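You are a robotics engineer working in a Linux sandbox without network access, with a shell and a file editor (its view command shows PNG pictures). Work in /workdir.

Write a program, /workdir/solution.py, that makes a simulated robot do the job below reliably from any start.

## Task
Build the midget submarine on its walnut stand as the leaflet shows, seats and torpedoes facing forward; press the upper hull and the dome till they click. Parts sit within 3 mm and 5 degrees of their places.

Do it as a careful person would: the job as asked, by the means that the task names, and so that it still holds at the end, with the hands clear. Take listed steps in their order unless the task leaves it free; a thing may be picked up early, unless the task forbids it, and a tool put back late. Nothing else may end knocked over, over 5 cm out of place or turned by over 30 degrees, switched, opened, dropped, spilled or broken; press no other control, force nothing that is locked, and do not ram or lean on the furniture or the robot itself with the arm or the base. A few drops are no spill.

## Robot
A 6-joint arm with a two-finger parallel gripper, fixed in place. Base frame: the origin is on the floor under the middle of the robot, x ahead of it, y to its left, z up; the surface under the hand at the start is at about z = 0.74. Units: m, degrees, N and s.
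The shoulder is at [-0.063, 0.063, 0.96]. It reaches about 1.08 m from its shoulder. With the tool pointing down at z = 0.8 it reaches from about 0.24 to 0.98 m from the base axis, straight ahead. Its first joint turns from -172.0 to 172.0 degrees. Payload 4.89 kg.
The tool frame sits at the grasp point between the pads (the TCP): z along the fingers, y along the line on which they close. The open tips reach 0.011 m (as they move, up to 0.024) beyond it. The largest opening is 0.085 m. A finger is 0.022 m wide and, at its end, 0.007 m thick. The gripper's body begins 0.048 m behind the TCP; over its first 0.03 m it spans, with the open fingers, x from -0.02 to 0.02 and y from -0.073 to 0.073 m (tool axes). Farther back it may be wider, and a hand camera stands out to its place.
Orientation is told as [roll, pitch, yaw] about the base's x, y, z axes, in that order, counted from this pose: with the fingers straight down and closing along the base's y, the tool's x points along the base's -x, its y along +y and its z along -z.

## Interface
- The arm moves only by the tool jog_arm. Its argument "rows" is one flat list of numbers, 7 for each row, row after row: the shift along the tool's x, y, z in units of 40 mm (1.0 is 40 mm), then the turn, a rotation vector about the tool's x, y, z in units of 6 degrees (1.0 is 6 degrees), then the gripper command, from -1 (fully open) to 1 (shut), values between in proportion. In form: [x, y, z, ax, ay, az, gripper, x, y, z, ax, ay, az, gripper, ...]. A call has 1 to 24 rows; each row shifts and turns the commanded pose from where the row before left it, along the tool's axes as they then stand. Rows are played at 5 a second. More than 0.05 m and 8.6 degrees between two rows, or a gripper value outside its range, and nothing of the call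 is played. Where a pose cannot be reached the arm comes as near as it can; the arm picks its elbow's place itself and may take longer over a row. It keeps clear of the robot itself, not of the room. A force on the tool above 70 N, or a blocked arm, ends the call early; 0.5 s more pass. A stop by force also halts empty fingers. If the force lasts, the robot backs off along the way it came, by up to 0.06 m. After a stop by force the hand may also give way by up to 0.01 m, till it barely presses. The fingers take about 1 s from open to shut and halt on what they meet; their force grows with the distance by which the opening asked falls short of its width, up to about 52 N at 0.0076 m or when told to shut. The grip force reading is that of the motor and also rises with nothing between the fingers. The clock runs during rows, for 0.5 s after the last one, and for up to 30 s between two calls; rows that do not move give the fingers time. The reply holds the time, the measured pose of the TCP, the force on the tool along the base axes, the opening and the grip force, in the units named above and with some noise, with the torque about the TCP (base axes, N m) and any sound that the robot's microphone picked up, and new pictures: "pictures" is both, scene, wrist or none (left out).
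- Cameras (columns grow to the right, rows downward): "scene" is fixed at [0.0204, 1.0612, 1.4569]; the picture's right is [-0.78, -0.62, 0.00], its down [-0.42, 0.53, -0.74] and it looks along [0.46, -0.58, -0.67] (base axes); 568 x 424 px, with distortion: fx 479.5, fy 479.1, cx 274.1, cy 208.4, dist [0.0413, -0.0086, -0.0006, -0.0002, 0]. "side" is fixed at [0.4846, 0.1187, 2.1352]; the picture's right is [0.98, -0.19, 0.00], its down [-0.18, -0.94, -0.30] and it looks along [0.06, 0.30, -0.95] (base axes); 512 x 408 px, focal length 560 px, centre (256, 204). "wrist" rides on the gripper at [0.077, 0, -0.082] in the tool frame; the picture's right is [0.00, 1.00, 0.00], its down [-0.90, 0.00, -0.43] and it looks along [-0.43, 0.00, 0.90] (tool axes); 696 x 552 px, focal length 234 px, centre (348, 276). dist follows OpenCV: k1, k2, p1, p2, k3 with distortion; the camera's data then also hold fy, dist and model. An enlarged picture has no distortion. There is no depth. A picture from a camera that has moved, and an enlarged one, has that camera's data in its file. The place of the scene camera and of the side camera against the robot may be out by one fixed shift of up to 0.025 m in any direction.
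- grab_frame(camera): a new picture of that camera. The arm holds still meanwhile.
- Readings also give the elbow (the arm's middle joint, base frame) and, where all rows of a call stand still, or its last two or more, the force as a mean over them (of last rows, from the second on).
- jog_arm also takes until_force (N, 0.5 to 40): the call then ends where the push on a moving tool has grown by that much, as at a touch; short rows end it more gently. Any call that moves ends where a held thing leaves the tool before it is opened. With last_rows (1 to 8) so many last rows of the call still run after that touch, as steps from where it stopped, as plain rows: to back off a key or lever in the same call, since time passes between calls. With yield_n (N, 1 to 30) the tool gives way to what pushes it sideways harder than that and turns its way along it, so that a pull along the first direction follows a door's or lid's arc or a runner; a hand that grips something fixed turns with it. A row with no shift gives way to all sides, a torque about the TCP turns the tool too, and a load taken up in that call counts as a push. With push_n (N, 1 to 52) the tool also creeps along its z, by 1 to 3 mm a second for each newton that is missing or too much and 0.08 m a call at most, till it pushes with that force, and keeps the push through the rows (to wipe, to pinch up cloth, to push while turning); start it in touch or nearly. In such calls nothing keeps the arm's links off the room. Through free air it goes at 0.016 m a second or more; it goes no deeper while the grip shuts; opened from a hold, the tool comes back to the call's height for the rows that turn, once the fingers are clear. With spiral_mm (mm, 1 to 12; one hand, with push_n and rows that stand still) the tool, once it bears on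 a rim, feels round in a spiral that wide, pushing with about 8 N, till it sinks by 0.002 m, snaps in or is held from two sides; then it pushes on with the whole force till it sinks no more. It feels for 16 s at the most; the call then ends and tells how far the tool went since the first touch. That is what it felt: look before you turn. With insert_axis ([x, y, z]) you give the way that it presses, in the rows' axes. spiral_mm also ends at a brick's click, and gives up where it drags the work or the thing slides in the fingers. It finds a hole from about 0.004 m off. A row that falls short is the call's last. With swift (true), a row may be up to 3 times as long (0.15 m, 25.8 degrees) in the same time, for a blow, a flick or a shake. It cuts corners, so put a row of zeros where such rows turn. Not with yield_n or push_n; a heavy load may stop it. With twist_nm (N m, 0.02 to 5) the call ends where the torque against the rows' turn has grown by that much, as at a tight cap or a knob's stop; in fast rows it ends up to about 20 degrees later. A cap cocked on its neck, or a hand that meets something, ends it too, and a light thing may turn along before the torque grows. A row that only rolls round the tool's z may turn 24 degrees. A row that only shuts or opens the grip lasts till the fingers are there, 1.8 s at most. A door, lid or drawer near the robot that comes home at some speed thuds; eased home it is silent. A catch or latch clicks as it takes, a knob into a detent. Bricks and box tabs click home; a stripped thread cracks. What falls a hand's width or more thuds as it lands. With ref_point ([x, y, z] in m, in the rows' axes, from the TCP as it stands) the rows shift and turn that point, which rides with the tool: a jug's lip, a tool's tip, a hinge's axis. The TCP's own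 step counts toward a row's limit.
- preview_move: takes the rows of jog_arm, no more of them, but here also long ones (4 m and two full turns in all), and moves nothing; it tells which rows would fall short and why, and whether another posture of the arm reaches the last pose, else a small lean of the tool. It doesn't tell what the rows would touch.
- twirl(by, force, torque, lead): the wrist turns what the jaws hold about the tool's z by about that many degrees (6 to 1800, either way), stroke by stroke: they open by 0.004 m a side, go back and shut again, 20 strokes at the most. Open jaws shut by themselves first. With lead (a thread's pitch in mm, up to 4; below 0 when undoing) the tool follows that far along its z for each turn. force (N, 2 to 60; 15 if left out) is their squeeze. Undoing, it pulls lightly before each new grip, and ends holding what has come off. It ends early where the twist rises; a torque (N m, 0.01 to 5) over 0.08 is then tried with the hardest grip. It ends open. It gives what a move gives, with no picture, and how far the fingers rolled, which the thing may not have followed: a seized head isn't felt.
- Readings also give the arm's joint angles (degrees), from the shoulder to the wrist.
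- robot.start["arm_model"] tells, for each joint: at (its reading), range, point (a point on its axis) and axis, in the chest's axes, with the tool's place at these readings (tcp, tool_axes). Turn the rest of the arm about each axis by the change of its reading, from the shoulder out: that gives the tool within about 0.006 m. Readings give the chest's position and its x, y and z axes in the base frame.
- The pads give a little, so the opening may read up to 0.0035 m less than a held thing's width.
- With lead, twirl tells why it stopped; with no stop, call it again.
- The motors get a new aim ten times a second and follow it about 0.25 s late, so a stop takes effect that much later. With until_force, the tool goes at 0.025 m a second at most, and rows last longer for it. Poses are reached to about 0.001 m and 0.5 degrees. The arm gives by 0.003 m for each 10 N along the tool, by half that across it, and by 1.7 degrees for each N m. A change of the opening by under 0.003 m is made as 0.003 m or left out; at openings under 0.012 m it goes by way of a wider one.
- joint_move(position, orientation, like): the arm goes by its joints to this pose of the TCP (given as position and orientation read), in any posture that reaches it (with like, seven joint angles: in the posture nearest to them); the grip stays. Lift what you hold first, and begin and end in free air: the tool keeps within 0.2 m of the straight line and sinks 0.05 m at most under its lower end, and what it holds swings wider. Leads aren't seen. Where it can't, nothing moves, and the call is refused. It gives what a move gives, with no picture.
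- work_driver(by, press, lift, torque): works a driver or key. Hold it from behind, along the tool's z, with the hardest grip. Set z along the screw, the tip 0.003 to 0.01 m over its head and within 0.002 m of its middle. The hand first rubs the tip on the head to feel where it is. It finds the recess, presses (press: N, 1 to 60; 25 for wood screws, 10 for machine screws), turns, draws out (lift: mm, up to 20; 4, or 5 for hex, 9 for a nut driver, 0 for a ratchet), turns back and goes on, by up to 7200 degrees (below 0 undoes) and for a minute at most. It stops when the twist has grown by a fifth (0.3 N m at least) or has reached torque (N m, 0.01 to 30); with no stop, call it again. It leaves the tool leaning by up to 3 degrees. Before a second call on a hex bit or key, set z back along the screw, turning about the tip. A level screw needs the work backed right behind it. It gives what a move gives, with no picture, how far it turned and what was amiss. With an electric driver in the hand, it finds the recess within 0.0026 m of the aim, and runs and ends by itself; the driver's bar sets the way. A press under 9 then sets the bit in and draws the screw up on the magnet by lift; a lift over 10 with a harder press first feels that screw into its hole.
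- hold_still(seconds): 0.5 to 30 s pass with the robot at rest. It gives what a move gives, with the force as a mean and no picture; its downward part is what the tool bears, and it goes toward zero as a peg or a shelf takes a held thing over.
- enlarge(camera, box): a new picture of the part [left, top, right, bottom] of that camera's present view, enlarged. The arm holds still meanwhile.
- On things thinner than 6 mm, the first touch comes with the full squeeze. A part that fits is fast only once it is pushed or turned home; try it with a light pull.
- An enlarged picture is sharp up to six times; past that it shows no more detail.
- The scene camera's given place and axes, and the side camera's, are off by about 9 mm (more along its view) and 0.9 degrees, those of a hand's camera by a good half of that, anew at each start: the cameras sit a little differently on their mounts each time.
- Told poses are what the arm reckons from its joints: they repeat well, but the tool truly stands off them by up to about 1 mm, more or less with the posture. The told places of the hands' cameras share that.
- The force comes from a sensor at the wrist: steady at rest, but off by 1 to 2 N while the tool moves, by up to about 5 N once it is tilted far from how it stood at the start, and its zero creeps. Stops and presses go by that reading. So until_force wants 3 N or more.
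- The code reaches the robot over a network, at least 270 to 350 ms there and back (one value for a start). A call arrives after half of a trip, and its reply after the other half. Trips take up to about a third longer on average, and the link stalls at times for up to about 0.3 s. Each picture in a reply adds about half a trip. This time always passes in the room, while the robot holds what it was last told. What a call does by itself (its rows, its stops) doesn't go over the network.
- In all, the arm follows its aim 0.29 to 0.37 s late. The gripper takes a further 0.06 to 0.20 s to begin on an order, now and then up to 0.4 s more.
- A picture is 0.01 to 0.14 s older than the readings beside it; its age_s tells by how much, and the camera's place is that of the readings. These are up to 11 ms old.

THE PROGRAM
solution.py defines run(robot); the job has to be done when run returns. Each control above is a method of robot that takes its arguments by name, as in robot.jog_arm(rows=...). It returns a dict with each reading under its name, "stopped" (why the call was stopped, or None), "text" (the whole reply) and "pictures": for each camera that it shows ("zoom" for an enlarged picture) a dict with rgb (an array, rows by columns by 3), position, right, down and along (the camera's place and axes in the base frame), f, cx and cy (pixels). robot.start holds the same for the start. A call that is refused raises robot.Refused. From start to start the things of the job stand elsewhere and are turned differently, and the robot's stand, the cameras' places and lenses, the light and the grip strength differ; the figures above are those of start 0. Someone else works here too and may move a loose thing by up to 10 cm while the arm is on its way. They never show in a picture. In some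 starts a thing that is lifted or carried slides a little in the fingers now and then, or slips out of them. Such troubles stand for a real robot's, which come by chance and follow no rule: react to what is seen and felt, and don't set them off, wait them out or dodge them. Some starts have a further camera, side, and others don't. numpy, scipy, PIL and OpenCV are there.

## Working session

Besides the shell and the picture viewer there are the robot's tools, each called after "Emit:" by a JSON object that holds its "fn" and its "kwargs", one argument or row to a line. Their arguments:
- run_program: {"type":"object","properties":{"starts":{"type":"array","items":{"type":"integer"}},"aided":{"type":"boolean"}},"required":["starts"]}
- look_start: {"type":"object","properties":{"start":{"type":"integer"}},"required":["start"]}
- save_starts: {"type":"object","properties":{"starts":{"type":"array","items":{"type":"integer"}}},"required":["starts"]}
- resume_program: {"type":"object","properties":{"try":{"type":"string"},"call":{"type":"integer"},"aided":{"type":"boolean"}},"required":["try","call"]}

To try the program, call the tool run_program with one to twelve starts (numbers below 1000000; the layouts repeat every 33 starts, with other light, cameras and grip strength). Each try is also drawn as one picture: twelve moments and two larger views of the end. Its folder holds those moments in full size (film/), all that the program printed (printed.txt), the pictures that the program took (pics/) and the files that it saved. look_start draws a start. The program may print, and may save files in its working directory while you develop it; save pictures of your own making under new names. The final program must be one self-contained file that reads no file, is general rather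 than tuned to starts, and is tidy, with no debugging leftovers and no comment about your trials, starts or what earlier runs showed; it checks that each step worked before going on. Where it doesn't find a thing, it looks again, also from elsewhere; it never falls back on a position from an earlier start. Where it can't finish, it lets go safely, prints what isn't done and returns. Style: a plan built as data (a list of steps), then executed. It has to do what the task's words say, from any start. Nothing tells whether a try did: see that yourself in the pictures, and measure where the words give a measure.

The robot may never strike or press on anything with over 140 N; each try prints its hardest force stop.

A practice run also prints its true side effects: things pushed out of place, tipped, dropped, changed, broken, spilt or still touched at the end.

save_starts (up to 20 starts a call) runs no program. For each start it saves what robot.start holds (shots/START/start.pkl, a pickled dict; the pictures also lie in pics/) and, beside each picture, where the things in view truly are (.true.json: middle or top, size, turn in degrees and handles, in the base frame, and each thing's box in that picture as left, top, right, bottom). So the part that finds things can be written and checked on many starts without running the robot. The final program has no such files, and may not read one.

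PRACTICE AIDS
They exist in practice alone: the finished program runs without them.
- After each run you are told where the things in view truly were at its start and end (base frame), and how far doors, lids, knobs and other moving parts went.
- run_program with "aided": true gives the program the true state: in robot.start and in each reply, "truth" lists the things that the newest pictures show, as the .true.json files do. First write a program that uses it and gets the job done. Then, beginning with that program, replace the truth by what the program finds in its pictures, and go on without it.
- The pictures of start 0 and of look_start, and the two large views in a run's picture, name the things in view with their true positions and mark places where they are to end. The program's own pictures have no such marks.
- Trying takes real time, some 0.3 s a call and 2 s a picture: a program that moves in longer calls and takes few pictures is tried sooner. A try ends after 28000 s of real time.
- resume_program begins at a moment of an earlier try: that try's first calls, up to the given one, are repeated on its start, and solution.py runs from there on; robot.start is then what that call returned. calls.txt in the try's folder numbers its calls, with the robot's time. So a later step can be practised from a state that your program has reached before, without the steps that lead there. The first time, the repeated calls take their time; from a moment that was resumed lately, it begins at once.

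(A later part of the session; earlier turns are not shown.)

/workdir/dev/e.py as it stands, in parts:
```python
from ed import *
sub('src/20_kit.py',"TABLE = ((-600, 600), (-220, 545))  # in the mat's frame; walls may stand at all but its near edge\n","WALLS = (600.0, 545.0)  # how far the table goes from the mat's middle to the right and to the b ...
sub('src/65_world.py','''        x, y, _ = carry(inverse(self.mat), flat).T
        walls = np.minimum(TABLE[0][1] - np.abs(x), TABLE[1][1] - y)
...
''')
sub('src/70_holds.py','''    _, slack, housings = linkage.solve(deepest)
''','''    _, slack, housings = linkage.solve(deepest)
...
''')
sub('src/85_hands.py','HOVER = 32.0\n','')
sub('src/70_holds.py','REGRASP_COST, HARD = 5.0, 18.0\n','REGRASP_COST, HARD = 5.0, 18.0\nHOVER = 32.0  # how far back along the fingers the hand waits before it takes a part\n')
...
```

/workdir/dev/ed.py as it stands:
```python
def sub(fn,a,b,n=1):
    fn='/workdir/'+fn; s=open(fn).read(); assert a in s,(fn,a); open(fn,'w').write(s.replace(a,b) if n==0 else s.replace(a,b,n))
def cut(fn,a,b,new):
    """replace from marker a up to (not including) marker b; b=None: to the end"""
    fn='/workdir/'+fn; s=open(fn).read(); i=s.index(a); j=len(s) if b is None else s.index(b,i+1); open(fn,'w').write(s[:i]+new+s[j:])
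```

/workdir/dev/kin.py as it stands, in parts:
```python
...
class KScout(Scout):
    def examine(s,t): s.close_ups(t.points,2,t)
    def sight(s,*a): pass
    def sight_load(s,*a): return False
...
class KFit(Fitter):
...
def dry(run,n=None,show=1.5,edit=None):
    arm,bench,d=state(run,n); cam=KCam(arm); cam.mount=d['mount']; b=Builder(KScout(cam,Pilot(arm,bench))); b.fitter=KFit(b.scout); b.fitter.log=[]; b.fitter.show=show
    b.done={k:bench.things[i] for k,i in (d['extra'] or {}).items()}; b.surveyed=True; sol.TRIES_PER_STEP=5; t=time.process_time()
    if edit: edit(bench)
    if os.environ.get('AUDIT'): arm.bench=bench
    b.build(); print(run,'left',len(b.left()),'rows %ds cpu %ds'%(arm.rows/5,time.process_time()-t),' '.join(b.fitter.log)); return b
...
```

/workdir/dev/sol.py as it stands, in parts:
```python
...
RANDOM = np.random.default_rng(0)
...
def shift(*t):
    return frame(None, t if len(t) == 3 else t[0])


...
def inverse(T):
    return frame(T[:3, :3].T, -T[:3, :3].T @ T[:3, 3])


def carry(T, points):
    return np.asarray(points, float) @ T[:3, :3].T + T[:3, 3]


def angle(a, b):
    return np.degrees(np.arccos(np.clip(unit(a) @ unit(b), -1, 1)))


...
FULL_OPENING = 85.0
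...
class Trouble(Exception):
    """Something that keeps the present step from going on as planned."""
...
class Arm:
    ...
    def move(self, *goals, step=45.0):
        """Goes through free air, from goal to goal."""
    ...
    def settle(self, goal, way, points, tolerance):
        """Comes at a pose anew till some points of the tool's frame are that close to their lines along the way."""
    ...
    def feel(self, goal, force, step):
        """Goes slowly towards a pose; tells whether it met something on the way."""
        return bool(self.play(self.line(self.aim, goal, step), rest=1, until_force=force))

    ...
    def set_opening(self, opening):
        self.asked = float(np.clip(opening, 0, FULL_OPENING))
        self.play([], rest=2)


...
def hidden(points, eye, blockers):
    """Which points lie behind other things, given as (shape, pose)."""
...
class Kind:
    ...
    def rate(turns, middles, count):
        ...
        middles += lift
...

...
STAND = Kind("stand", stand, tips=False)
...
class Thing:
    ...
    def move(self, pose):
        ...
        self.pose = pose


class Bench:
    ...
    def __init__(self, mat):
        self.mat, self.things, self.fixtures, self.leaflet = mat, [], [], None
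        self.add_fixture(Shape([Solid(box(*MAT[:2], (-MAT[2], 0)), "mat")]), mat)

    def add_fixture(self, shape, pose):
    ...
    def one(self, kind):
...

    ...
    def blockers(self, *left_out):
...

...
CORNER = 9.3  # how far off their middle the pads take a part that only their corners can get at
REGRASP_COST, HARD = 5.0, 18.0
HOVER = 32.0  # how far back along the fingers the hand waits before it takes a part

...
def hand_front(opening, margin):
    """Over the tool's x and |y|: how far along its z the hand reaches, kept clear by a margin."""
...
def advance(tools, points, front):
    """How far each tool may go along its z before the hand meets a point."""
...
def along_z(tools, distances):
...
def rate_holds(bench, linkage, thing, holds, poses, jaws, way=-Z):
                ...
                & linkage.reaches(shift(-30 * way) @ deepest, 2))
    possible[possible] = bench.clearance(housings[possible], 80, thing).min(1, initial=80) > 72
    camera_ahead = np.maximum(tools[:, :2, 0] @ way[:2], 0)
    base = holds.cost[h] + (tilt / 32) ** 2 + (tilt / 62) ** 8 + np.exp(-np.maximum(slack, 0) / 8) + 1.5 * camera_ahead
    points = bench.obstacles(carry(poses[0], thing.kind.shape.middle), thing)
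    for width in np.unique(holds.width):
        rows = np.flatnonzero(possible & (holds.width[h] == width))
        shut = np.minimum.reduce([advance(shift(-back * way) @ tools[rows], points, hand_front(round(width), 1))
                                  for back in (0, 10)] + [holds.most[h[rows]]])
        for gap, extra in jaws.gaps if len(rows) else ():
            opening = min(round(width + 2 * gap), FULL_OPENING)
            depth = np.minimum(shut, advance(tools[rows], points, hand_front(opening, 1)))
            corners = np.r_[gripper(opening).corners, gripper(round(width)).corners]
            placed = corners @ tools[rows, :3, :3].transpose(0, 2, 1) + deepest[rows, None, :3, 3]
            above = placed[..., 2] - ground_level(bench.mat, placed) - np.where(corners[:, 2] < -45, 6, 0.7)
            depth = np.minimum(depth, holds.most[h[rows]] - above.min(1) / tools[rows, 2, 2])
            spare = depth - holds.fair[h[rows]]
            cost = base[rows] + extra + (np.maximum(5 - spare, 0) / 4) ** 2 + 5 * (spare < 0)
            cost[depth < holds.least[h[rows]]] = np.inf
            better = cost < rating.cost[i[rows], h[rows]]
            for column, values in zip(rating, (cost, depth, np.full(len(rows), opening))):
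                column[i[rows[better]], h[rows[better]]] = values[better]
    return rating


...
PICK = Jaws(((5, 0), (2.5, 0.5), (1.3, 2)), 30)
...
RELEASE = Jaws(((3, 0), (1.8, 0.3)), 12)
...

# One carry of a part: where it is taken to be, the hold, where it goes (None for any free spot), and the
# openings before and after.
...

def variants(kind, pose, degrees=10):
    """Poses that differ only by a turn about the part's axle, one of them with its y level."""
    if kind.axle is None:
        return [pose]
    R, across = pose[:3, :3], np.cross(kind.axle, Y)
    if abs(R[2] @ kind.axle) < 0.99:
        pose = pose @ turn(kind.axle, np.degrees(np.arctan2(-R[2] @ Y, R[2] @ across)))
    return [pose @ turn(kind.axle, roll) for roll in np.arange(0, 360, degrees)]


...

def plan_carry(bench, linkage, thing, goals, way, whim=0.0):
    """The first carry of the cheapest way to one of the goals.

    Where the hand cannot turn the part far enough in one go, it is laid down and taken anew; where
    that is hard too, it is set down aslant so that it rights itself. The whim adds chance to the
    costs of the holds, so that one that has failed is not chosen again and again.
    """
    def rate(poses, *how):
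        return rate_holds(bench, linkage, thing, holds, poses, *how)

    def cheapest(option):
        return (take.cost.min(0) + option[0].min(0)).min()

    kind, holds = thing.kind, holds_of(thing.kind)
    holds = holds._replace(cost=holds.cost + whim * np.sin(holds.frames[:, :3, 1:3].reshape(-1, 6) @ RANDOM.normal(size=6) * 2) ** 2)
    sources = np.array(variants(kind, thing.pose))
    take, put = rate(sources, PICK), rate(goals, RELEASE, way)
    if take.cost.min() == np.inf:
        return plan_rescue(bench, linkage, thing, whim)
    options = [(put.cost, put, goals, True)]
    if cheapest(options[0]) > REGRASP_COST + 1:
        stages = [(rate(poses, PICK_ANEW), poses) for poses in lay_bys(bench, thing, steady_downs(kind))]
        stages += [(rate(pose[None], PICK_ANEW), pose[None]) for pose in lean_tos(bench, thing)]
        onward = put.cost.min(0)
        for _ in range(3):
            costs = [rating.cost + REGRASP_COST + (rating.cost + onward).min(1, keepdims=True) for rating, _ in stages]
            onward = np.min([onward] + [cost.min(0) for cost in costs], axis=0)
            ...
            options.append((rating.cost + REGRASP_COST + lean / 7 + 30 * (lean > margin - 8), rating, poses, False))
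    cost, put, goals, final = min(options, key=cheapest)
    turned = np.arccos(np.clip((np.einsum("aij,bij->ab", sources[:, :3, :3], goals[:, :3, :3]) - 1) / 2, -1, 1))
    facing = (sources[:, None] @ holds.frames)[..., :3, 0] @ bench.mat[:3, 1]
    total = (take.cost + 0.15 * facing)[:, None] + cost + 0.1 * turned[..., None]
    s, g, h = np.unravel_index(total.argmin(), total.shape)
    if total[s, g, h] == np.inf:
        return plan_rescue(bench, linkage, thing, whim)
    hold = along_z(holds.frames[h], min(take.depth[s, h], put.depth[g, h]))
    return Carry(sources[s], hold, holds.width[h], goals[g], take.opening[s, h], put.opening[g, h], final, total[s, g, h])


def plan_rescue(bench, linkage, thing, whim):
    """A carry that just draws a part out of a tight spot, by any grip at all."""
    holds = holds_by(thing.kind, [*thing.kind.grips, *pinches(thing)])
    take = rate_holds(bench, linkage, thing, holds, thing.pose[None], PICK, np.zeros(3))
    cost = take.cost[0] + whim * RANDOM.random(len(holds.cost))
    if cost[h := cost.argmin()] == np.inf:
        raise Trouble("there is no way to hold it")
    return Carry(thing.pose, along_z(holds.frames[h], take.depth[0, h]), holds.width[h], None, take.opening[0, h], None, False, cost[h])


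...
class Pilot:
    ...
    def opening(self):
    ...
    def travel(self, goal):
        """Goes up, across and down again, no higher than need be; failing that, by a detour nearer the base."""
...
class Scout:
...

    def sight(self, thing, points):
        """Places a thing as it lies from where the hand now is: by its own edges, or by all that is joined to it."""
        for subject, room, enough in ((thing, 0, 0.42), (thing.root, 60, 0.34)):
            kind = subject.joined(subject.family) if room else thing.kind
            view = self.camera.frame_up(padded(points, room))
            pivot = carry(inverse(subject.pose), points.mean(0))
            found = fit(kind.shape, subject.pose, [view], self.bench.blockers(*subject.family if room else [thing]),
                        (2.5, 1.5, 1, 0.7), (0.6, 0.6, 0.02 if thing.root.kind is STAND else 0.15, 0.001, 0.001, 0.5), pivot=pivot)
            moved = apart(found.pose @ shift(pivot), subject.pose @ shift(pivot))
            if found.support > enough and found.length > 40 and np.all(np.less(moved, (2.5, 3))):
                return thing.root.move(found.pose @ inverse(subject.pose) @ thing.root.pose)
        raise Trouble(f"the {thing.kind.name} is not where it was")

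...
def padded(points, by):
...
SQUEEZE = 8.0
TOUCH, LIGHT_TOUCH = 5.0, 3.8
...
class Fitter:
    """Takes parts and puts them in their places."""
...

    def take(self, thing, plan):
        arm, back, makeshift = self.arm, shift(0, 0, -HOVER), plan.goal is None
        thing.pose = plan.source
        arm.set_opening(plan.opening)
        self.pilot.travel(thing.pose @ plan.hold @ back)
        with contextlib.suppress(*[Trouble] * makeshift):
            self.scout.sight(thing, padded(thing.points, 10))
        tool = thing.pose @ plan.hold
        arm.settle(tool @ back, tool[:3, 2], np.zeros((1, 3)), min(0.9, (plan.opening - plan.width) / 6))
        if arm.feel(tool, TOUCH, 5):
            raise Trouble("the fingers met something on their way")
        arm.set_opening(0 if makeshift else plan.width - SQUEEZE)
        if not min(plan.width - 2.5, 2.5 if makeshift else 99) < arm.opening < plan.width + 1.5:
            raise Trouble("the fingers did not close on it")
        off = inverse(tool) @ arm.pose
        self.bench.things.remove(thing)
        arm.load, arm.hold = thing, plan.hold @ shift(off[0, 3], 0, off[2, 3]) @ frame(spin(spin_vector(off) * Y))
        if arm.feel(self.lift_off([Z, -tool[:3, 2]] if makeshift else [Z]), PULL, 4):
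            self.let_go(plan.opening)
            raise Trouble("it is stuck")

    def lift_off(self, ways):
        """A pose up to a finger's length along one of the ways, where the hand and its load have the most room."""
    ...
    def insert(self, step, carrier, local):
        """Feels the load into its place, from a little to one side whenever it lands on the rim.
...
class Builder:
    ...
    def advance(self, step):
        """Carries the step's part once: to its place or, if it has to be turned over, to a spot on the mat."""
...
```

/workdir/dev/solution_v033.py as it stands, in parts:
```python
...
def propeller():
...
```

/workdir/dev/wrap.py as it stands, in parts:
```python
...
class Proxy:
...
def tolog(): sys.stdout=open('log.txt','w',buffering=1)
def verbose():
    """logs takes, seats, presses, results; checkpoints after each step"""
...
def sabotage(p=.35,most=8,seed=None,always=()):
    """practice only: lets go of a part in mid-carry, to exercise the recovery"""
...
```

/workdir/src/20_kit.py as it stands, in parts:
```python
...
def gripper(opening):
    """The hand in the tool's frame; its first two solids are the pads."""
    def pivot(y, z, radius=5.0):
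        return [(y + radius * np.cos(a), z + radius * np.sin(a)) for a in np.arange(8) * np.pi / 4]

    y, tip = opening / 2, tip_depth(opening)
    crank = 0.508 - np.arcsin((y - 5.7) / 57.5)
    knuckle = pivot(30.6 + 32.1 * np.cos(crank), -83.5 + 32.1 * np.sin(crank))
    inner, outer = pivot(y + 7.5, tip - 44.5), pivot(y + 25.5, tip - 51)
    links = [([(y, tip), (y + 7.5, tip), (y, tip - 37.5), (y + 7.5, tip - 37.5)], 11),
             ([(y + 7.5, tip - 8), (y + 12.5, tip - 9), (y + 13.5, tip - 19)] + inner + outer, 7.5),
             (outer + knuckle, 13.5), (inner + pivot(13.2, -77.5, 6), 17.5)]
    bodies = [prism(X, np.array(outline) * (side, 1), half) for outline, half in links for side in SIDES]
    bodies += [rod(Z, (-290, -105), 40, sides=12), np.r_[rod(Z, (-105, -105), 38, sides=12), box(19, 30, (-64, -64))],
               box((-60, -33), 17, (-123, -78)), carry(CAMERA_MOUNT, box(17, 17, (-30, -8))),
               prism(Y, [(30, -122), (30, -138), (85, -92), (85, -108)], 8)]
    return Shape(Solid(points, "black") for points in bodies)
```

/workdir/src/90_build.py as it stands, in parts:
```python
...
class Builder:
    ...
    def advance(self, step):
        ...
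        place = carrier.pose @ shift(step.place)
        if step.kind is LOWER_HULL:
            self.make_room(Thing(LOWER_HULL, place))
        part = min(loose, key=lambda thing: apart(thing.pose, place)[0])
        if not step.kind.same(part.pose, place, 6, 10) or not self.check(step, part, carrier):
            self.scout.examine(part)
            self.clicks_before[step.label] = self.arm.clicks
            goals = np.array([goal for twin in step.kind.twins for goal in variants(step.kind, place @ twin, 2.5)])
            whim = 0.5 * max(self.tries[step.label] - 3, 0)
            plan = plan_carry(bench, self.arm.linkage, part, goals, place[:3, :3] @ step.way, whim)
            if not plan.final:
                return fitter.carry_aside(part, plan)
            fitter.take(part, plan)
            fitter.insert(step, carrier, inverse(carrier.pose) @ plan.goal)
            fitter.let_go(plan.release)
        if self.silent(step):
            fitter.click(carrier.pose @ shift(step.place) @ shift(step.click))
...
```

```bash
cd /workdir; df -h . | tail -1; for d in runs/*; do n=$(ls $d/ck*.pkl 2>/dev/null | wc -l); [ $n -gt 8 ] && [ -f $d/start.pkl ] && echo -n "$(basename $d) "; done; echo; cp dev/sol.py /tmp/sol_old.py
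```

```text
/dev/vda        252G   11G   71G  13% /
025_start5 026_start0 026_start1 026_start9 027_start1 027_start12 027_start13 027_start23 027_start27 027_start4 027_start5 027_start7 029_start3300 029_start3302 029_start3303 029_start3306 029_start3317 029_start3322 029_start3326 029_start3329 030_start3311 030_start3315 030_start3316 030_start3318 030_start3319 030_start3320 030_start3321 030_start3324 
```

```bash
cd /workdir/dev; cat > t23.py <<'E'
"""dry run of many checkpoints; prints every hold (cost, tilts, closing yaw against the boat)"""
from kin import *
import kin
def take(s,thing,plan):
    st=s.bench.one(STAND).pose; y='-' if plan.goal is None else '%d'%min(a:=angle((plan.goal@plan.hold)[:3,1],st[:3,1]),180-a)
    s.log.append('%s%s(%.1f %d>%d y%s w%d)'%(thing.kind.name[:7].replace(' ',''),'' if plan.final else '*',plan.cost,angle((plan.source@plan.hold)[:3,2],-Z),-1 if plan.goal is None else angle((plan.goal@plan.hold)[:3,2],-Z),y,plan.width))
    s.arm.width=plan.width; Fitter.take(s,thing,plan)
KFit.take=take
for r in sys.argv[1:]: dry(r); sys.stdout.flush()
E
export OMP_NUM_THREADS=1; (AUDIT=1 python t23.py 029_start3300 029_start3302 029_start3303 029_start3306 029_start3317 029_start3322 029_start3326 029_start3329 > /tmp/old1.txt 2>&1 &  AUDIT=1 python t23.py 030_start3311 030_start3315 030_start3316 030_start3318 030_start3319 030_start3320 030_start3321 030_start3324 > /tmp/old2.txt 2>&1; wait); cat /tmp/old1.txt | cut -c1-900 | head -20
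```

```text
Still running in the background as job /tmp/bash_jobs.1000/8a9ac2bd1529 (pid 12520).
```

```bash
cd /workdir/dev; cat > /tmp/e1.py <<'E'
import sys; sys.path.insert(0,'/workdir/dev')
from ed import *
sub('src/20_kit.py','(inner + pivot(13.2, -77.5, 6), 17.5)]','(inner + pivot(13.2, -77.5, 6), 19.5)]')
# side room
sub('src/70_holds.py','''                                  for back in (0, 10)] + [holds.most[h[rows]]])
''','''                                  for back in (0, 10)] + [holds.most[h[rows]]])
        roomy = advance(tools[rows], points, hand_front(min(round(width + 4), FULL_OPENING), SIDE_ROOM)) + SIDE_ROOM
''')
sub('src/70_holds.py','''            cost = base[rows] + extra + (np.maximum(5 - spare, 0) / 4) ** 2 + 5 * (spare < 0)
''','''            cramped = np.clip((depth - roomy) / 20, 0, 0.6)
            cost = base[rows] + extra + cramped + (np.maximum(5 - spare, 0) / 4) ** 2 + 5 * (spare < 0)
''')
sub('src/70_holds.py','''REGRASP_COST, HARD = 5.0, 18.0
''','''SIDE_ROOM = 5.0  # what the hand likes to have between itself and anything tall beside it
REGRASP_COST, HARD = 5.0, 18.0
''')
# misses and whim
cut('src/70_holds.py','def plan_carry(','    def rate(poses','''def misgivings(bench, tools, whim):
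    """Added costs of taking a part with the tool in these poses.

    Poses like those that have missed cost more, and the whim adds chance, so that what has failed is
    not chosen again and again.
    """
    cost = whim * np.sin(2 * np.sum(tools[..., :3, 1:3] * RANDOM.normal(size=(3, 2)), (-2, -1))) ** 2
    for miss in bench.misses:
        unlike = 2 - np.abs(tools[..., :3, 1] @ miss[:3, 1]) - tools[..., :3, 2] @ miss[:3, 2]
        cost += 3 * np.exp(-unlike / 0.08) * (np.linalg.norm(tools[..., :3, 3] - miss[:3, 3], axis=-1) < 40)
    return cost


def plan_carry(bench, linkage, thing, goals, way, whim=0.0):
    """The first carry of the cheapest way to one of the goals.

    Where the hand cannot turn the part far enough in one go, it is laid down and taken anew; where
    that is hard too, it is set down aslant so that it rights itself.
    """
''')
cut('src/70_holds.py','    holds = holds._replace(cost=holds.cost + whim','    sources = np.array','')
sub('src/70_holds.py','''    take, put = rate(sources, PICK), rate(goals, RELEASE, way)
''','''    take, put = rate(sources, PICK), rate(goals, RELEASE, way)
    take.cost[:] += misgivings(bench, sources[:, None] @ holds.frames, whim)
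''')
sub('src/70_holds.py','''    hold = along_z(holds.frames[h], min(take.depth[s, h], put.depth[g, h]))
    return Carry(sources[s], hold, holds.width[h], goals[g], take.opening[s, h], put.opening[g, h], final, total[s, g, h])
''','''    depth = min(take.depth[s, h], put.depth[g, h])
    return Carry(sources[s], along_z(holds.frames[h], depth), holds.width[h], depth - holds.fair[h], goals[g],
                 take.opening[s, h], put.opening[g, h], final, total[s, g, h])
''')
sub('src/70_holds.py','''    cost = take.cost[0] + whim * RANDOM.random(len(holds.cost))
''','''    cost = take.cost[0] + misgivings(bench, thing.pose @ holds.frames, whim)
''')
sub('src/70_holds.py','''    return Carry(thing.pose, along_z(holds.frames[h], take.depth[0, h]), holds.width[h], None, take.opening[0, h], None, False, cost[h])
''','''    depth = take.depth[0, h]
    return Carry(thing.pose, along_z(holds.frames[h], depth), holds.width[h], depth - holds.fair[h], None,
                 take.opening[0, h], None, False, cost[h])
''')
cut('src/70_holds.py','# One carry of a part:','\n\ndef variants','''# One carry of a part: where it is taken to be, the hold with its width and the bite that it can spare, where
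# it goes (None for any free spot), and the openings before and after.
Carry = namedtuple("Carry", "source hold width spare goal opening release final cost")
''')
sub('src/65_world.py','''        self.mat, self.things, self.fixtures, self.leaflet = mat, [], [], None
''','''        self.mat, self.things, self.fixtures, self.leaflet = mat, [], [], None
        self.misses = []  # poses in which the tool has failed to take something
''')
cut('src/85_hands.py','    def take(self','        off = inverse(tool)','''    def take(self, thing, plan):
        arm, back, makeshift = self.arm, shift(0, 0, -HOVER), plan.goal is None
        thing.pose = plan.source
        arm.set_opening(plan.opening)
        self.bench.misses.append(thing.pose @ plan.hold)
        self.pilot.travel(thing.pose @ plan.hold @ back)
        with contextlib.suppress(*[Trouble] * (makeshift or not self.scout.in_view(thing))):
            self.scout.sight(thing, padded(thing.points, 10))
        tool = thing.pose @ plan.hold
        arm.settle(tool @ back, tool[:3, 2], np.zeros((1, 3)), min(0.9, (plan.opening - plan.width) / 6))
        if arm.feel(tool, TOUCH, 5):
            if (tool - arm.pose)[:3, 3] @ tool[:3, 2] > plan.spare - 2.5:
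                raise Trouble("the fingers met something on their way")
            arm.move(arm.aim @ shift(0, 0, -1.2))
        arm.set_opening(0 if makeshift else plan.width - SQUEEZE)
        if not min(plan.width - 2.5, 2.5 if makeshift else 99) < arm.opening < plan.width + 1.5:
            raise Trouble("the fingers did not close on it")
''')
sub('src/85_hands.py','''            raise Trouble("it is stuck")
''','''            raise Trouble("it is stuck")
        self.bench.misses.pop()
''')
sub('src/80_scout.py','''    def sight(self, thing, points):
''','''    def in_view(self, thing):
        """Whether other things leave most of a thing open to the camera, from where the hand now is."""
        eye = (self.arm.pose @ self.camera.mount)[:3, 3]
        return hidden(thing.points, eye, self.bench.blockers(thing)).mean() < 0.4

    def sight(self, thing, points):
''')
E
python /tmp/e1.py; cd ..; ./build.sh; sed -n '/^def plan_carry/,/^def plan_rescue/p' dev/sol.py; grep -n "Carry(" dev/*.py | grep -v "^dev/sol" | head
```

```text
def plan_carry(bench, linkage, thing, goals, way, whim=0.0):
    """The first carry of the cheapest way to one of the goals.

    Where the hand cannot turn the part far enough in one go, it is laid down and taken anew; where
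    that is hard too, it is set down aslant so that it rights itself.
    """
    def rate(poses, *how):
        return rate_holds(bench, linkage, thing, holds, poses, *how)

    def cheapest(option):
        return (take.cost.min(0) + option[0].min(0)).min()

    kind, holds = thing.kind, holds_of(thing.kind)
    sources = np.array(variants(kind, thing.pose))
    take, put = rate(sources, PICK), rate(goals, RELEASE, way)
    take.cost[:] += misgivings(bench, sources[:, None] @ holds.frames, whim)
    if take.cost.min() == np.inf:
        return plan_rescue(bench, linkage, thing, whim)
    options = [(put.cost, put, goals, True)]
    if cheapest(options[0]) > REGRASP_COST + 1:
        stages = [(rate(poses, PICK_ANEW), poses) for poses in lay_bys(bench, thing, steady_downs(kind))]
        stages += [(rate(pose[None], PICK_ANEW), pose[None]) for pose in lean_tos(bench, thing)]
        onward = put.cost.min(0)
        for _ in range(3):
            costs = [rating.cost + REGRASP_COST + (rating.cost + onward).min(1, keepdims=True) for rating, _ in stages]
            onward = np.min([onward] + [cost.min(0) for cost in costs], axis=0)
        options += [(cost, *stage, False) for cost, stage in zip(costs, stages)]
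    if min(map(cheapest, options)) > HARD:
        margin = max([0] + [margin for down, margin in kind.footings if down[2] < -0.99])
        for poses in lay_bys(bench, thing, LEANS):
            rating, lean = rate(poses, PICK_ANEW), np.degrees(np.arccos(poses[:, 2, 2:3]))
            options.append((rating.cost + REGRASP_COST + lean / 7 + 30 * (lean > margin - 8), rating, poses, False))
    cost, put, goals, final = min(options, key=cheapest)
    turned = np.arccos(np.clip((np.einsum("aij,bij->ab", sources[:, :3, :3], goals[:, :3, :3]) - 1) / 2, -1, 1))
    facing = (sources[:, None] @ holds.frames)[..., :3, 0] @ bench.mat[:3, 1]
    total = (take.cost + 0.15 * facing)[:, None] + cost + 0.1 * turned[..., None]
    s, g, h = np.unravel_index(total.argmin(), total.shape)
    if total[s, g, h] == np.inf:
        return plan_rescue(bench, linkage, thing, whim)
    depth = min(take.depth[s, h], put.depth[g, h])
    return Carry(sources[s], along_z(holds.frames[h], depth), holds.width[h], depth - holds.fair[h], goals[g],
                 take.opening[s, h], put.opening[g, h], final, total[s, g, h])


def plan_rescue(bench, linkage, thing, whim):
```

```bash
cd /workdir/dev; cat > /tmp/e2.py <<'E'
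import sys; sys.path.insert(0,'/workdir/dev')
from ed import *
sub('src/85_hands.py','''        self.bench.misses.append(thing.pose @ plan.hold)
''','')
sub('src/85_hands.py','''        self.bench.misses.pop()
''','')
sub('src/85_hands.py','''raise Trouble("the fingers met something on their way")''','''self.miss(tool, "the fingers met something on their way")''')
sub('src/85_hands.py','''raise Trouble("the fingers did not close on it")''','''self.miss(tool, "the fingers did not close on it")''')
sub('src/85_hands.py','''            raise Trouble("it is stuck")
''','''            self.miss(tool, "it is stuck")

    def miss(self, tool, reason):
        """Gives up taking a part with the tool in this pose."""
        self.bench.misses.append(tool)
        raise Trouble(reason)
''')
sub('src/70_holds.py','cost += 3 * np.exp','cost += 2 * np.exp')
sub('src/90_build.py','whim = 0.5 * max(self.tries[step.label] - 3, 0)','whim = max(self.tries[step.label] - 3, 0)')
sub('dev/kin.py','    def sight(s,*a): pass','    def sight(s,t,*a):\n        if not s.arm.load and not s.in_view(t): print("     hidden",t.kind.name)')
E
python /tmp/e2.py; cd ..; ./build.sh; cd dev; cut -c1-700 /tmp/old1.txt | head -8; export OMP_NUM_THREADS=1; (AUDIT=1 python t23.py 029_start3300 029_start3302 029_start3303 029_start3306 029_start3317 029_start3322 029_start3326 029_start3329 > /tmp/new1.txt 2>&1 &  AUDIT=1 python t23.py 030_start3311 030_start3315 030_start3316 030_start3318 030_start3319 030_start3320 030_start3321 030_start3324 > /tmp/new2.txt 2>&1; wait)
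```

```text
     !! close (np.float64(-3.5000014313241135), 'upper hull', 111, 112, 0) ['advance', 'click', 'click', 'feel']
     !! close (np.float64(-3.500001244953756), 'upper hull', 0, 32, 0) ['advance', 'click', 'click', 'move']
     !! close (np.float64(-3.7256805714701517), 'dome', 111, 112, 0) ['advance', 'click', 'click', 'feel']
     !! close (np.float64(-3.7256803850997944), 'dome', 0, 32, 0) ['advance', 'click', 'click', 'move']
029_start3300 left 0 rows 757s cpu 97s namepla(0.0 3>0 y0 w4) lowerh(0.0 0>0 y0 w48) motor(0.1 0>0 y89 w21) engine(-0.0 0>0 y0 w25) battery(-0.0 0>0 y0 w25) battery(2.3 29>30 y0 w25) seat(0.8 0>0 y0 w21) seat(0.8 1>0 y0 w21) bulkhea(1.5 14>15 y0 w39) bulkhea(3.1 29>30 y0 w39) upperh(0.6 0>0 y0 w10) tailfi*(21.1 23>23 y60 w12) tailfi(14.1 66>59 y0 w3) bowcas(-0.0 0>0 y0 w17) conning(1.0 15>15 y0 w30) airmas(-0.1 0>0 y80 w16) perisco(-0.1 0>0 y89 w10) dome(-0.1 1>0 y37 w21) propell(0.2 10>0 y0 w29) torpedo(1.0 0>17 y17 w18) torpedo(0.6 0>22 y22 w18)
     !! close (np.float64(-3.5000001631475524), 'upper hull', 111, 112, 0) ['advance', 'click', 'click', 'feel']
     !! close (np.float64(-3.500000141904371), 'upper hull', 0, 32, 0) ['advance', 'click', 'click', 'move']
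     !! close (np.float64(-3.4445356078691978), 'dome', 111, 112, 0) ['advance', 'click', 'click', 'feel']
Still running in the background as job /tmp/bash_jobs.1000/4dd2d476d181 (pid 12571).
```

```bash
cd /workdir/dev; cat > /tmp/cmp.py <<'E'
import re,difflib
def load(*fs):
    out={}; notes=[]
    for f in fs:
        for l in open(f):
            if l.startswith('0'): w=l.split(); out[w[0]]=(' '.join(w[1:7]),re.findall(r'(\S+)\(([-\d.]+) (\S+) (\S+) (\S+)\)',l),notes); notes=[]
            elif "'click'" not in l: notes.append(l.strip()[:150])
    return out
o,n=load('/tmp/old1.txt','/tmp/old2.txt'),load('/tmp/new1.txt','/tmp/new2.txt')
for k in o:
    print(k,o[k][0],'|',n[k][0],o[k][2],n[k][2])
    key=lambda e:(e[0],e[2],e[3],e[4]); a,b=o[k][1],n[k][1]
    for op,i,j,p,q in difflib.SequenceMatcher(None,[key(e) for e in a],[key(e) for e in b],autojunk=False).get_opcodes():
        if op!='equal': print('     ',' '.join('%s(%s %s %s %s)'%e for e in a[i:j]),' => ',' '.join('%s(%s %s %s %s)'%e for e in b[p:q]))
E
python /tmp/cmp.py
```

```text
029_start3300 left 0 rows 757s cpu 97s | left 0 rows 761s cpu 117s [] ['hidden engine', 'hidden periscope']
      motor(0.1 0>0 y89 w21)  =>  motor(0.5 14>14 y89 w21)
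      airmas(-0.1 0>0 y80 w16) perisco(-0.1 0>0 y89 w10) dome(-0.1 1>0 y37 w21) propell(0.2 10>0 y0 w29)  =>  airmas(0.1 0>0 y59 w16) perisco(-0.1 0>0 y90 w10) dome(-0.1 1>0 y14 w21) propell(0.7 15>14 y0 w29)
      torpedo(0.6 0>22 y22 w18)  =>  torpedo(1.0 0>30 y30 w18)
029_start3302 left 0 rows 804s cpu 77s | left 0 rows 830s cpu 88s [] ['hidden periscope']
        =>  tailfi(-0.0 0>0 y0 w12)
      battery*(13.9 45>45 y15 w25)  =>  battery*(14.2 45>45 y0 w25)
      tailfi(1.2 14>15 y0 w12)  =>  tailfi(0.0 0>0 y0 w12)
      dome*(45.6 39>45 y60 w21)  =>  dome*(46.0 39>45 y14 w21)
      propell(0.0 0>0 y0 w29)  =>  propell(0.7 14>14 y0 w29)
      torpedo(0.5 0>22 y22 w18)  =>  torpedo(0.9 0>30 y30 w18)
029_start3303 left 0 rows 755s cpu 70s | left 0 rows 762s cpu 74s [] ['hidden periscope']
      battery(0.4 0>0 y89 w27)  =>  battery(1.0 15>14 y90 w27)
      seat*(14.2 34>31 y44 w25)  =>  seat*(15.1 34>31 y29 w25)
      airmas(-0.1 0>0 y89 w16)  =>  airmas(-0.1 0>0 y70 w16)
      dome(-0.1 1>0 y37 w21) propell(-0.0 0>0 y0 w29)  =>  dome(-0.0 1>0 y15 w21) propell(0.4 15>15 y0 w29)
      torpedo(0.6 0>22 y22 w18)  =>  torpedo(1.0 0>30 y30 w18)
029_start3306 left 0 rows 822s cpu 76s | left 0 rows 824s cpu 81s [] ['hidden periscope']
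      motor(0.1 1>0 y89 w21)  =>  motor(0.6 15>15 y89 w21)
      battery*(13.9 44>45 y29 w25) battery(5.0 44>44 y0 w25)  =>  battery*(14.0 44>44 y0 w25) battery(5.1 45>44 y0 w25)
      battery*(9.6 45>44 y29 w27)  =>  battery*(9.6 45>44 y59 w27)
      perisco(-0.1 0>0 y90 w10) dome(-0.1 2>0 y37 w21)  =>  perisco(-0.1 0>0 y34 w10) dome(-0.0 2>0 y12 w21)
      torpedo(0.5 0>22 y22 w18) torpedo(0.5 0>22 y22 w18)  =>  torpedo(1.0 0>25 y25 w18) torpedo(0.9 0>30 y29 w18)
029_start3317 left 0 rows 838s cpu 82s | left 0 rows 831s cpu 91s [] ['hidden periscope']
      engine*(14.8 1>0 y59 w35) engine*(9.6 45>44 y59 w35)  =>  engine*(14.9 1>0 y0 w35) engine*(9.7 45>44 y0 w35)
      battery*(13.9 44>45 y30 w25)  =>  battery*(14.1 45>45 y30 w25)
      bowcas*(14.6 0>0 y14 w12)  =>  bowcas*(14.9 0>0 y0 w12)
      dome(-0.1 0>0 y37 w21) propell(-0.0 0>0 y0 w29) torpedo(0.5 0>22 y22 w18) torpedo(0.5 0>22 y22 w18)  =>  dome(-0.1 0>0 y14 w21) propell(0.7 10>0 y0 w29) torpedo(0.9 0>30 y30 w18) torpedo(0.9 0>30 y29 w18)
029_start3322 left 0 rows 750s cpu 65s | left 0 rows 750s cpu 74s [] ['hidden periscope']
      motor(-0.1 0>0 y89 w21)  =>  motor(0.3 14>15 y89 w21)
      conning(-0.0 0>0 y0 w30) airmas(-0.1 1>0 y89 w16) perisco(-0.1 0>0 y89 w10)  =>  conning(0.5 15>14 y0 w30) airmas(-0.1 1>0 y77 w16) perisco(-0.1 0>0 y35 w10)
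      dome(0.7 15>14 y0 w21) propell(0.4 10>0 y0 w29) torpedo(0.5 0>22 y22 w18) torpedo(0.5 0>22 y22 w18)  =>  dome(0.8 16>14 y0 w21) propell(1.5 25>15 y0 w29) torpedo(0.9 0>30 y30 w18) torpedo(0.9 0>30 y29 w18)
029_start3326 left 0 rows 795s cpu 72s | left 0 rows 817s cpu 81s [] ['hidden periscope']
      motor(7.1 33>60 y0 w21)  =>  motor(8.0 33>59 y0 w21)
      battery*(14.0 45>44 y29 w25)  =>  battery*(14.1 45>44 y0 w25) battery(1.0 14>14 y90 w27)
      battery(1.0 14>15 y0 w25)  =>  
      tailfi(-0.0 0>0 y0 w12)  =>  tailfi(0.4 15>15 y0 w12)
      perisco(-0.1 0>0 y89 w10) dome(-0.1 2>0 y37 w21) propell(0.6 20>0 y0 w29) torpedo(0.5 0>22 y22 w18) torpedo(0.5 0>22 y22 w18)  =>  perisco(-0.1 0>0 y74 w10) dome(0.3 2>0 y14 w21) propell(1.4 17>14 y0 w29) torpedo(1.0 0>25 y24 w18) torpedo(0.9 0>30 y30 w18)
029_start3329 left 0 rows 741s cpu 60s | left 0 rows 749s cpu 69s [] ['hidden bow casing', 'hidden periscope']
      battery*(13.9 45>44 y45 w25)  =>  battery*(14.1 45>44 y0 w25)
      perisco(-0.1 0>0 y90 w10) dome(-0.1 1>0 y37 w21) propell(5.8 29>59 y0 w29) torpedo(0.5 0>22 y22 w18) torpedo(0.9 0>22 y22 w18)  =>  perisco(-0.1 0>0 y75 w10) dome(0.5 1>0 y14 w21) propell(5.8 30>59 y0 w29) torpedo(0.9 0>30 y29 w18) torpedo(1.9 0>30 y30 w18)
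030_start3311 left 0 rows 831s cpu 84s | left 0 rows 847s cpu 102s [] ['hidden periscope']
      motor(0.0 0>0 y90 w21)  =>  motor(0.6 15>14 y90 w21)
      battery*(14.0 45>45 y30 w25)  =>  battery*(14.7 45>45 y0 w25) battery(5.0 44>45 y0 w25) battery*(14.1 45>44 y0 w25)
      battery*(14.0 45>44 y44 w25) battery(4.8 45>44 y0 w25)  =>  
      seat*(8.8 19>45 y44 w21)  =>  seat*(8.8 19>45 y59 w21)
      airmas(-0.1 0>0 y90 w16) perisco(-0.1 0>0 y90 w10) dome(-0.1 0>0 y37 w21) propell(-0.0 1>0 y0 w29) torpedo(0.5 0>22 y22 w18) torpedo(0.5 0>22 y22 w18)  =>  airmas(-0.1 0>0 y49 w16) perisco(-0.1 0>0 y34 w10) dome(0.5 0>0 y15 w21) propell(0.6 18>14 y0 w29) torpedo(1.1 0>25 y24 w18) torpedo(0.9 0>30 y30 w18)
030_start3315 left 0 rows 814s cpu 72s | left 0 rows 825s cpu 82s [] ['hidden periscope']
        =>  engine(-0.1 0>0 y45 w25)
      engine*(7.1 30>30 y44 w35)  =>  
      battery(0.3 0>0 y89 w27)  =>  battery(0.4 15>14 y0 w25)
      battery(5.0 44>45 y0 w25)  =>  battery(5.0 45>45 y0 w25)
      bowcas(0.1 1>0 y0 w17)  =>  bowcas(0.7 14>14 y0 w17)
      airmas(0.3 14>14 y80 w16) perisco(-0.1 0>0 y90 w10) dome*(45.9 40>45 y14 w21)  =>  airmas(0.3 15>14 y90 w16) perisco(-0.1 0>0 y74 w10) dome*(46.5 40>44 y0 w21)
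      propell(0.0 0>0 y0 w29)  =>  propell(0.5 15>14 y0 w29)
      torpedo(0.6 0>22 y22 w18)  =>  torpedo(1.0 0>30 y30 w18)
030_start3316 left 0 rows 786s cpu 104s | left 0 rows 790s cpu 116s [] ['hidden periscope']
      namepla*(52.7 45>44 y0 w4) namepla(4.4 45>44 y0 w4)  =>  namepla*(53.3 44>45 y0 w4) namepla(4.7 44>44 y0 w4)
      dome(5.0 11>29 y22 w21) propell(-0.0 0>0 y0 w29) torpedo(0.5 0>22 y22 w18) torpedo(0.5 0>22 y22 w18)  =>  dome(5.0 11>29 y12 w21) propell(0.7 10>0 y0 w29) torpedo(0.9 0>30 y29 w18) torpedo(0.9 0>30 y30 w18)
030_start3318 left 0 rows 738s cpu 65s | left 0 rows 742s cpu 70s [] ['hidden periscope']
      motor(-0.1 1>0 y89 w21) engine(0.7 14>15 y0 w25)  =>  motor(0.3 16>15 y89 w21) engine(2.0 14>14 y0 w25)
      battery*(10.7 29>60 y15 w27)  =>  battery*(10.7 29>60 y0 w27)
      airmas(-0.1 0>0 y89 w16) perisco(-0.1 0>0 y89 w10) dome(-0.1 0>0 y37 w21) propell(0.0 0>0 y0 w29) torpedo(0.5 0>22 y22 w18) torpedo(0.5 0>22 y22 w18)  =>  airmas(-0.1 0>0 y80 w16) perisco(-0.1 0>0 y35 w10) dome(0.5 0>0 y14 w21) propell(0.5 14>15 y0 w29) torpedo(0.9 0>30 y30 w18) torpedo(0.9 0>30 y29 w18)
030_start3319 left 0 rows 770s cpu 67s | left 0 rows 771s cpu 74s [] ['hidden periscope']
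      motor(0.1 1>0 y89 w21)  =>  motor(0.6 15>15 y89 w21)
      battery*(14.9 1>0 y75 w27) battery*(9.6 45>44 y75 w27)  =>  battery*(15.5 1>0 y30 w27) battery*(9.6 45>44 y15 w27)
      airmas(-0.1 0>0 y89 w16) perisco(-0.1 0>0 y89 w10)  =>  airmas(-0.1 0>0 y59 w16) perisco(-0.1 0>0 y34 w10)
      propell(0.1 10>0 y0 w29) torpedo(0.5 0>22 y22 w18) torpedo(0.5 0>22 y22 w18)  =>  propell(0.5 15>15 y0 w29) torpedo(1.1 0>25 y25 w18) torpedo(0.9 0>30 y29 w18)
030_start3320 left 0 rows 780s cpu 71s | left 0 rows 788s cpu 78s [] ['hidden periscope']
      battery*(14.0 45>45 y29 w25) battery(4.8 44>44 y0 w25) battery*(13.8 44>44 y74 w25) battery(4.8 44>44 y0 w25)  =>  battery*(14.1 45>44 y14 w25) battery(5.1 44>45 y0 w25) battery*(14.5 44>44 y14 w25) battery(5.0 44>45 y0 w25)
      airmas(-0.1 0>0 y90 w16) perisco(-0.1 0>0 y90 w10) dome(-0.1 0>0 y37 w21) propell(-0.0 0>0 y0 w29) torpedo(0.5 0>22 y22 w18) torpedo(0.5 0>22 y22 w18)  =>  airmas(-0.1 0>0 y70 w16) perisco(-0.1 0>0 y35 w10) dome(-0.1 0>0 y14 w21) propell(0.4 14>14 y0 w29) torpedo(0.9 0>30 y29 w18) torpedo(0.9 0>30 y30 w18)
030_start3321 left 0 rows 737s cpu 57s | left 0 rows 739s cpu 61s [] ['hidden periscope']
        =>  engine(0.3 15>15 y74 w25)
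      engine*(7.2 30>29 y74 w25)  =>  
      tailfi(-0.0 0>0 y0 w12)  =>  tailfi(0.4 14>15 y0 w12)
      airmas(-0.1 0>0 y90 w16) perisco(-0.1 0>0 y90 w10) dome(-0.1 0>0 y37 w21) propell(-0.0 0>0 y0 w29)  =>  airmas(-0.1 0>0 y80 w16) perisco(-0.1 0>0 y34 w10) dome(0.4 0>0 y14 w21) propell(0.4 15>14 y0 w29)
      torpedo(0.5 2>22 y22 w18)  =>  torpedo(0.9 2>30 y30 w18)
030_start3324 left 0 rows 747s cpu 71s | left 0 rows 758s cpu 82s [] ['hidden periscope', 'hidden propeller']
      motor(-0.0 0>0 y89 w21)  =>  motor(0.4 15>15 y89 w21)
      tailfi*(15.7 5>3 y59 w28)  =>  tailfi*(16.5 9>11 y89 w28)
      bowcas(0.1 0>0 y0 w17)  =>  bowcas(0.5 14>14 y0 w17)
      perisco(-0.1 0>0 y89 w10)  =>  perisco(-0.1 0>0 y75 w10)
      propell(0.1 10>0 y0 w29) torpedo(0.5 0>22 y22 w18) torpedo(0.5 0>22 y22 w18)  =>  propell(1.2 18>14 y0 w29) torpedo(0.9 0>30 y30 w18) torpedo(0.9 0>30 y29 w18)
```

```bash
cd /workdir/dev; cat > /tmp/e3.py <<'E'
import sys; sys.path.insert(0,'/workdir/dev')
from ed import *
sub('src/70_holds.py','cramped = np.clip((depth - roomy) / 20, 0, 0.6)','cramped = np.clip((depth - roomy) / 60, 0, 0.17)')
sub('src/80_scout.py','return hidden(thing.points, eye, self.bench.blockers(thing)).mean() < 0.4','return hidden(carry(thing.pose, thing.kind.coarse_skin), eye, self.bench.blockers(thing)).mean() < 0.5')
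E
python /tmp/e3.py; cd ..; ./build.sh; cd dev; export OMP_NUM_THREADS=1; (AUDIT=1 python t23.py 029_start3300 029_start3302 029_start3303 029_start3306 029_start3317 029_start3322 029_start3326 029_start3329 > /tmp/new1.txt 2>&1 &  AUDIT=1 python t23.py 030_start3311 030_start3315 030_start3316 030_start3318 030_start3319 030_start3320 030_start3321 030_start3324 > /tmp/new2.txt 2>&1; wait)
```

```text
Still running in the background as job /tmp/bash_jobs.1000/5ba9b000d500 (pid 12764).
```

```bash
cd /workdir/dev; python /tmp/cmp.py | grep -v "battery\*" | sed 's/left 0 rows//g' | cut -c1-260
```

```text
029_start3300  757s cpu 97s |  758s cpu 116s [] ['hidden engine']
      airmas(-0.1 0>0 y80 w16) perisco(-0.1 0>0 y89 w10) dome(-0.1 1>0 y37 w21)  =>  airmas(-0.0 0>0 y59 w16) perisco(-0.1 0>0 y90 w10) dome(-0.1 1>0 y14 w21)
029_start3302  804s cpu 77s |  813s cpu 75s [] []
      dome*(45.6 39>45 y60 w21)  =>  dome*(45.8 39>45 y14 w21)
029_start3303  755s cpu 70s |  756s cpu 69s [] []
      seat*(14.2 34>31 y44 w25)  =>  seat*(14.5 34>31 y29 w25)
      airmas(-0.1 0>0 y89 w16)  =>  airmas(-0.1 0>0 y70 w16)
      dome(-0.1 1>0 y37 w21)  =>  dome(-0.0 1>0 y15 w21)
029_start3306  822s cpu 76s |  815s cpu 78s [] []
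      perisco(-0.1 0>0 y90 w10) dome(-0.1 2>0 y37 w21)  =>  perisco(-0.1 0>0 y70 w10) dome(-0.0 2>0 y14 w21)
029_start3317  838s cpu 82s |  830s cpu 89s [] []
      engine*(14.8 1>0 y59 w35) engine*(9.6 45>44 y59 w35)  =>  engine*(14.9 1>0 y0 w35) engine*(9.7 45>44 y0 w35)
      bowcas*(14.6 0>0 y14 w12)  =>  bowcas*(14.7 0>0 y0 w12)
      dome(-0.1 0>0 y37 w21)  =>  dome(-0.1 0>0 y14 w21)
029_start3322  750s cpu 65s |  753s cpu 75s [] []
      airmas(-0.1 1>0 y89 w16) perisco(-0.1 0>0 y89 w10)  =>  airmas(-0.1 1>0 y77 w16) perisco(-0.1 0>0 y34 w10)
      dome(0.7 15>14 y0 w21)  =>  dome(0.8 16>14 y0 w21)
029_start3326  795s cpu 72s |  792s cpu 76s [] []
      motor(7.1 33>60 y0 w21)  =>  motor(7.4 33>59 y0 w21)
      battery(1.0 14>15 y0 w25)  =>  
      perisco(-0.1 0>0 y89 w10) dome(-0.1 2>0 y37 w21)  =>  perisco(-0.1 0>0 y74 w10) dome(0.1 2>0 y14 w21)
029_start3329  741s cpu 60s |  741s cpu 66s [] []
      perisco(-0.1 0>0 y90 w10) dome(-0.1 1>0 y37 w21) propell(5.8 29>59 y0 w29)  =>  perisco(-0.1 0>0 y75 w10) dome(0.1 1>0 y14 w21) propell(5.8 30>59 y0 w29)
030_start3311  831s cpu 84s |  837s cpu 101s [] []
      seat*(8.8 19>45 y44 w21)  =>  seat*(8.8 19>45 y59 w21)
      airmas(-0.1 0>0 y90 w16) perisco(-0.1 0>0 y90 w10) dome(-0.1 0>0 y37 w21)  =>  airmas(-0.1 0>0 y49 w16) perisco(-0.1 0>0 y34 w10) dome(0.1 0>0 y15 w21)
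030_start3315  814s cpu 72s |  826s cpu 72s [] []
        =>  engine(-0.1 0>0 y45 w25)
      engine*(7.1 30>30 y44 w35)  =>  
      battery(0.3 0>0 y89 w27)  =>  battery(0.4 15>14 y0 w25)
      battery(5.0 44>45 y0 w25)  =>  battery(5.0 45>45 y0 w25)
      bowcas(0.1 1>0 y0 w17)  =>  bowcas(0.6 14>14 y0 w17)
      airmas(0.3 14>14 y80 w16) perisco(-0.1 0>0 y90 w10) dome*(45.9 40>45 y14 w21)  =>  airmas(0.3 15>14 y90 w16) perisco(-0.1 0>0 y74 w10) dome*(46.0 40>44 y0 w21)
030_start3316  786s cpu 104s |  782s cpu 104s [] []
      namepla*(52.7 45>44 y0 w4) namepla(4.4 45>44 y0 w4)  =>  namepla*(52.9 44>45 y0 w4) namepla(4.6 44>45 y0 w4)
      dome(5.0 11>29 y22 w21)  =>  dome(5.0 11>29 y12 w21)
030_start3318  738s cpu 65s |  733s cpu 67s [] []
      airmas(-0.1 0>0 y89 w16) perisco(-0.1 0>0 y89 w10) dome(-0.1 0>0 y37 w21)  =>  airmas(-0.1 0>0 y80 w16) perisco(-0.1 0>0 y35 w10) dome(0.1 0>0 y14 w21)
030_start3319  770s cpu 67s |  771s cpu 72s [] []
      airmas(-0.1 0>0 y89 w16) perisco(-0.1 0>0 y89 w10)  =>  airmas(-0.1 0>0 y59 w16) perisco(-0.1 0>0 y34 w10)
030_start3320  780s cpu 71s |  783s cpu 79s [] []
      airmas(-0.1 0>0 y90 w16) perisco(-0.1 0>0 y90 w10) dome(-0.1 0>0 y37 w21)  =>  airmas(-0.1 0>0 y70 w16) perisco(-0.1 0>0 y35 w10) dome(-0.1 0>0 y14 w21)
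030_start3321  737s cpu 57s |  745s cpu 61s [] []
      engine*(7.2 30>29 y74 w25)  =>  engine*(7.6 29>30 y59 w25)
      airmas(-0.1 0>0 y90 w16) perisco(-0.1 0>0 y90 w10) dome(-0.1 0>0 y37 w21)  =>  airmas(-0.1 0>0 y80 w16) perisco(-0.1 0>0 y34 w10) dome(0.1 0>0 y14 w21)
030_start3324  747s cpu 71s |  755s cpu 78s [] []
      tailfi*(15.7 5>3 y59 w28)  =>  tailfi*(16.0 9>11 y89 w28)
      perisco(-0.1 0>0 y89 w10)  =>  perisco(-0.1 0>0 y75 w10)
```

```bash
cd /workdir
cat > solution.py <<'E'
import sys; sys.path.insert(0,'/workdir/dev')
from wrap import *
def run(robot):
    tolog(); verbose(); sabotage(.15,4,always=('nameplate','aft bulkhead')); sol.TRIES_PER_STEP=8; sol.SNAGS=(Trouble,)
    try: sol.run(Proxy(robot))
    except Exception: traceback.print_exc(file=sys.stdout)
E
cp solution.py dev/solution_sab.py; cat dev/p.sh dev/q.sh; free -g | head -2
```

```text
#!/bin/bash
# print a run's log without the noise; third argument: further pattern to leave out
d=$(ls -d /workdir/runs/${1}); sed 's/the force on the tool changed by.*got//' $d/log.txt | grep -v "stopped in row [0-9]*:  \[\]" | grep -Ev "${3:-xxxxx}" | sed -E 's/\[ +/[/g; s/ +\]/]/g; s/([0-9.]) +/\1 /g' | cut -c1-${2:-200}
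#!/bin/bash
# just the troubles of a run
/workdir/dev/p.sh $1 ${2:-130} "^    (sight|measure|align|square|load|held|SLID)|checkpoint|^  (in|press|seated|rocked|RESULT|force)|^TAKE.*final 1|ODD|^   #" | sed -E 's/ tip .*#/ #/'
               total        used        free      shared  buff/cache   available
Mem:               3           0           3           0           0           3
```

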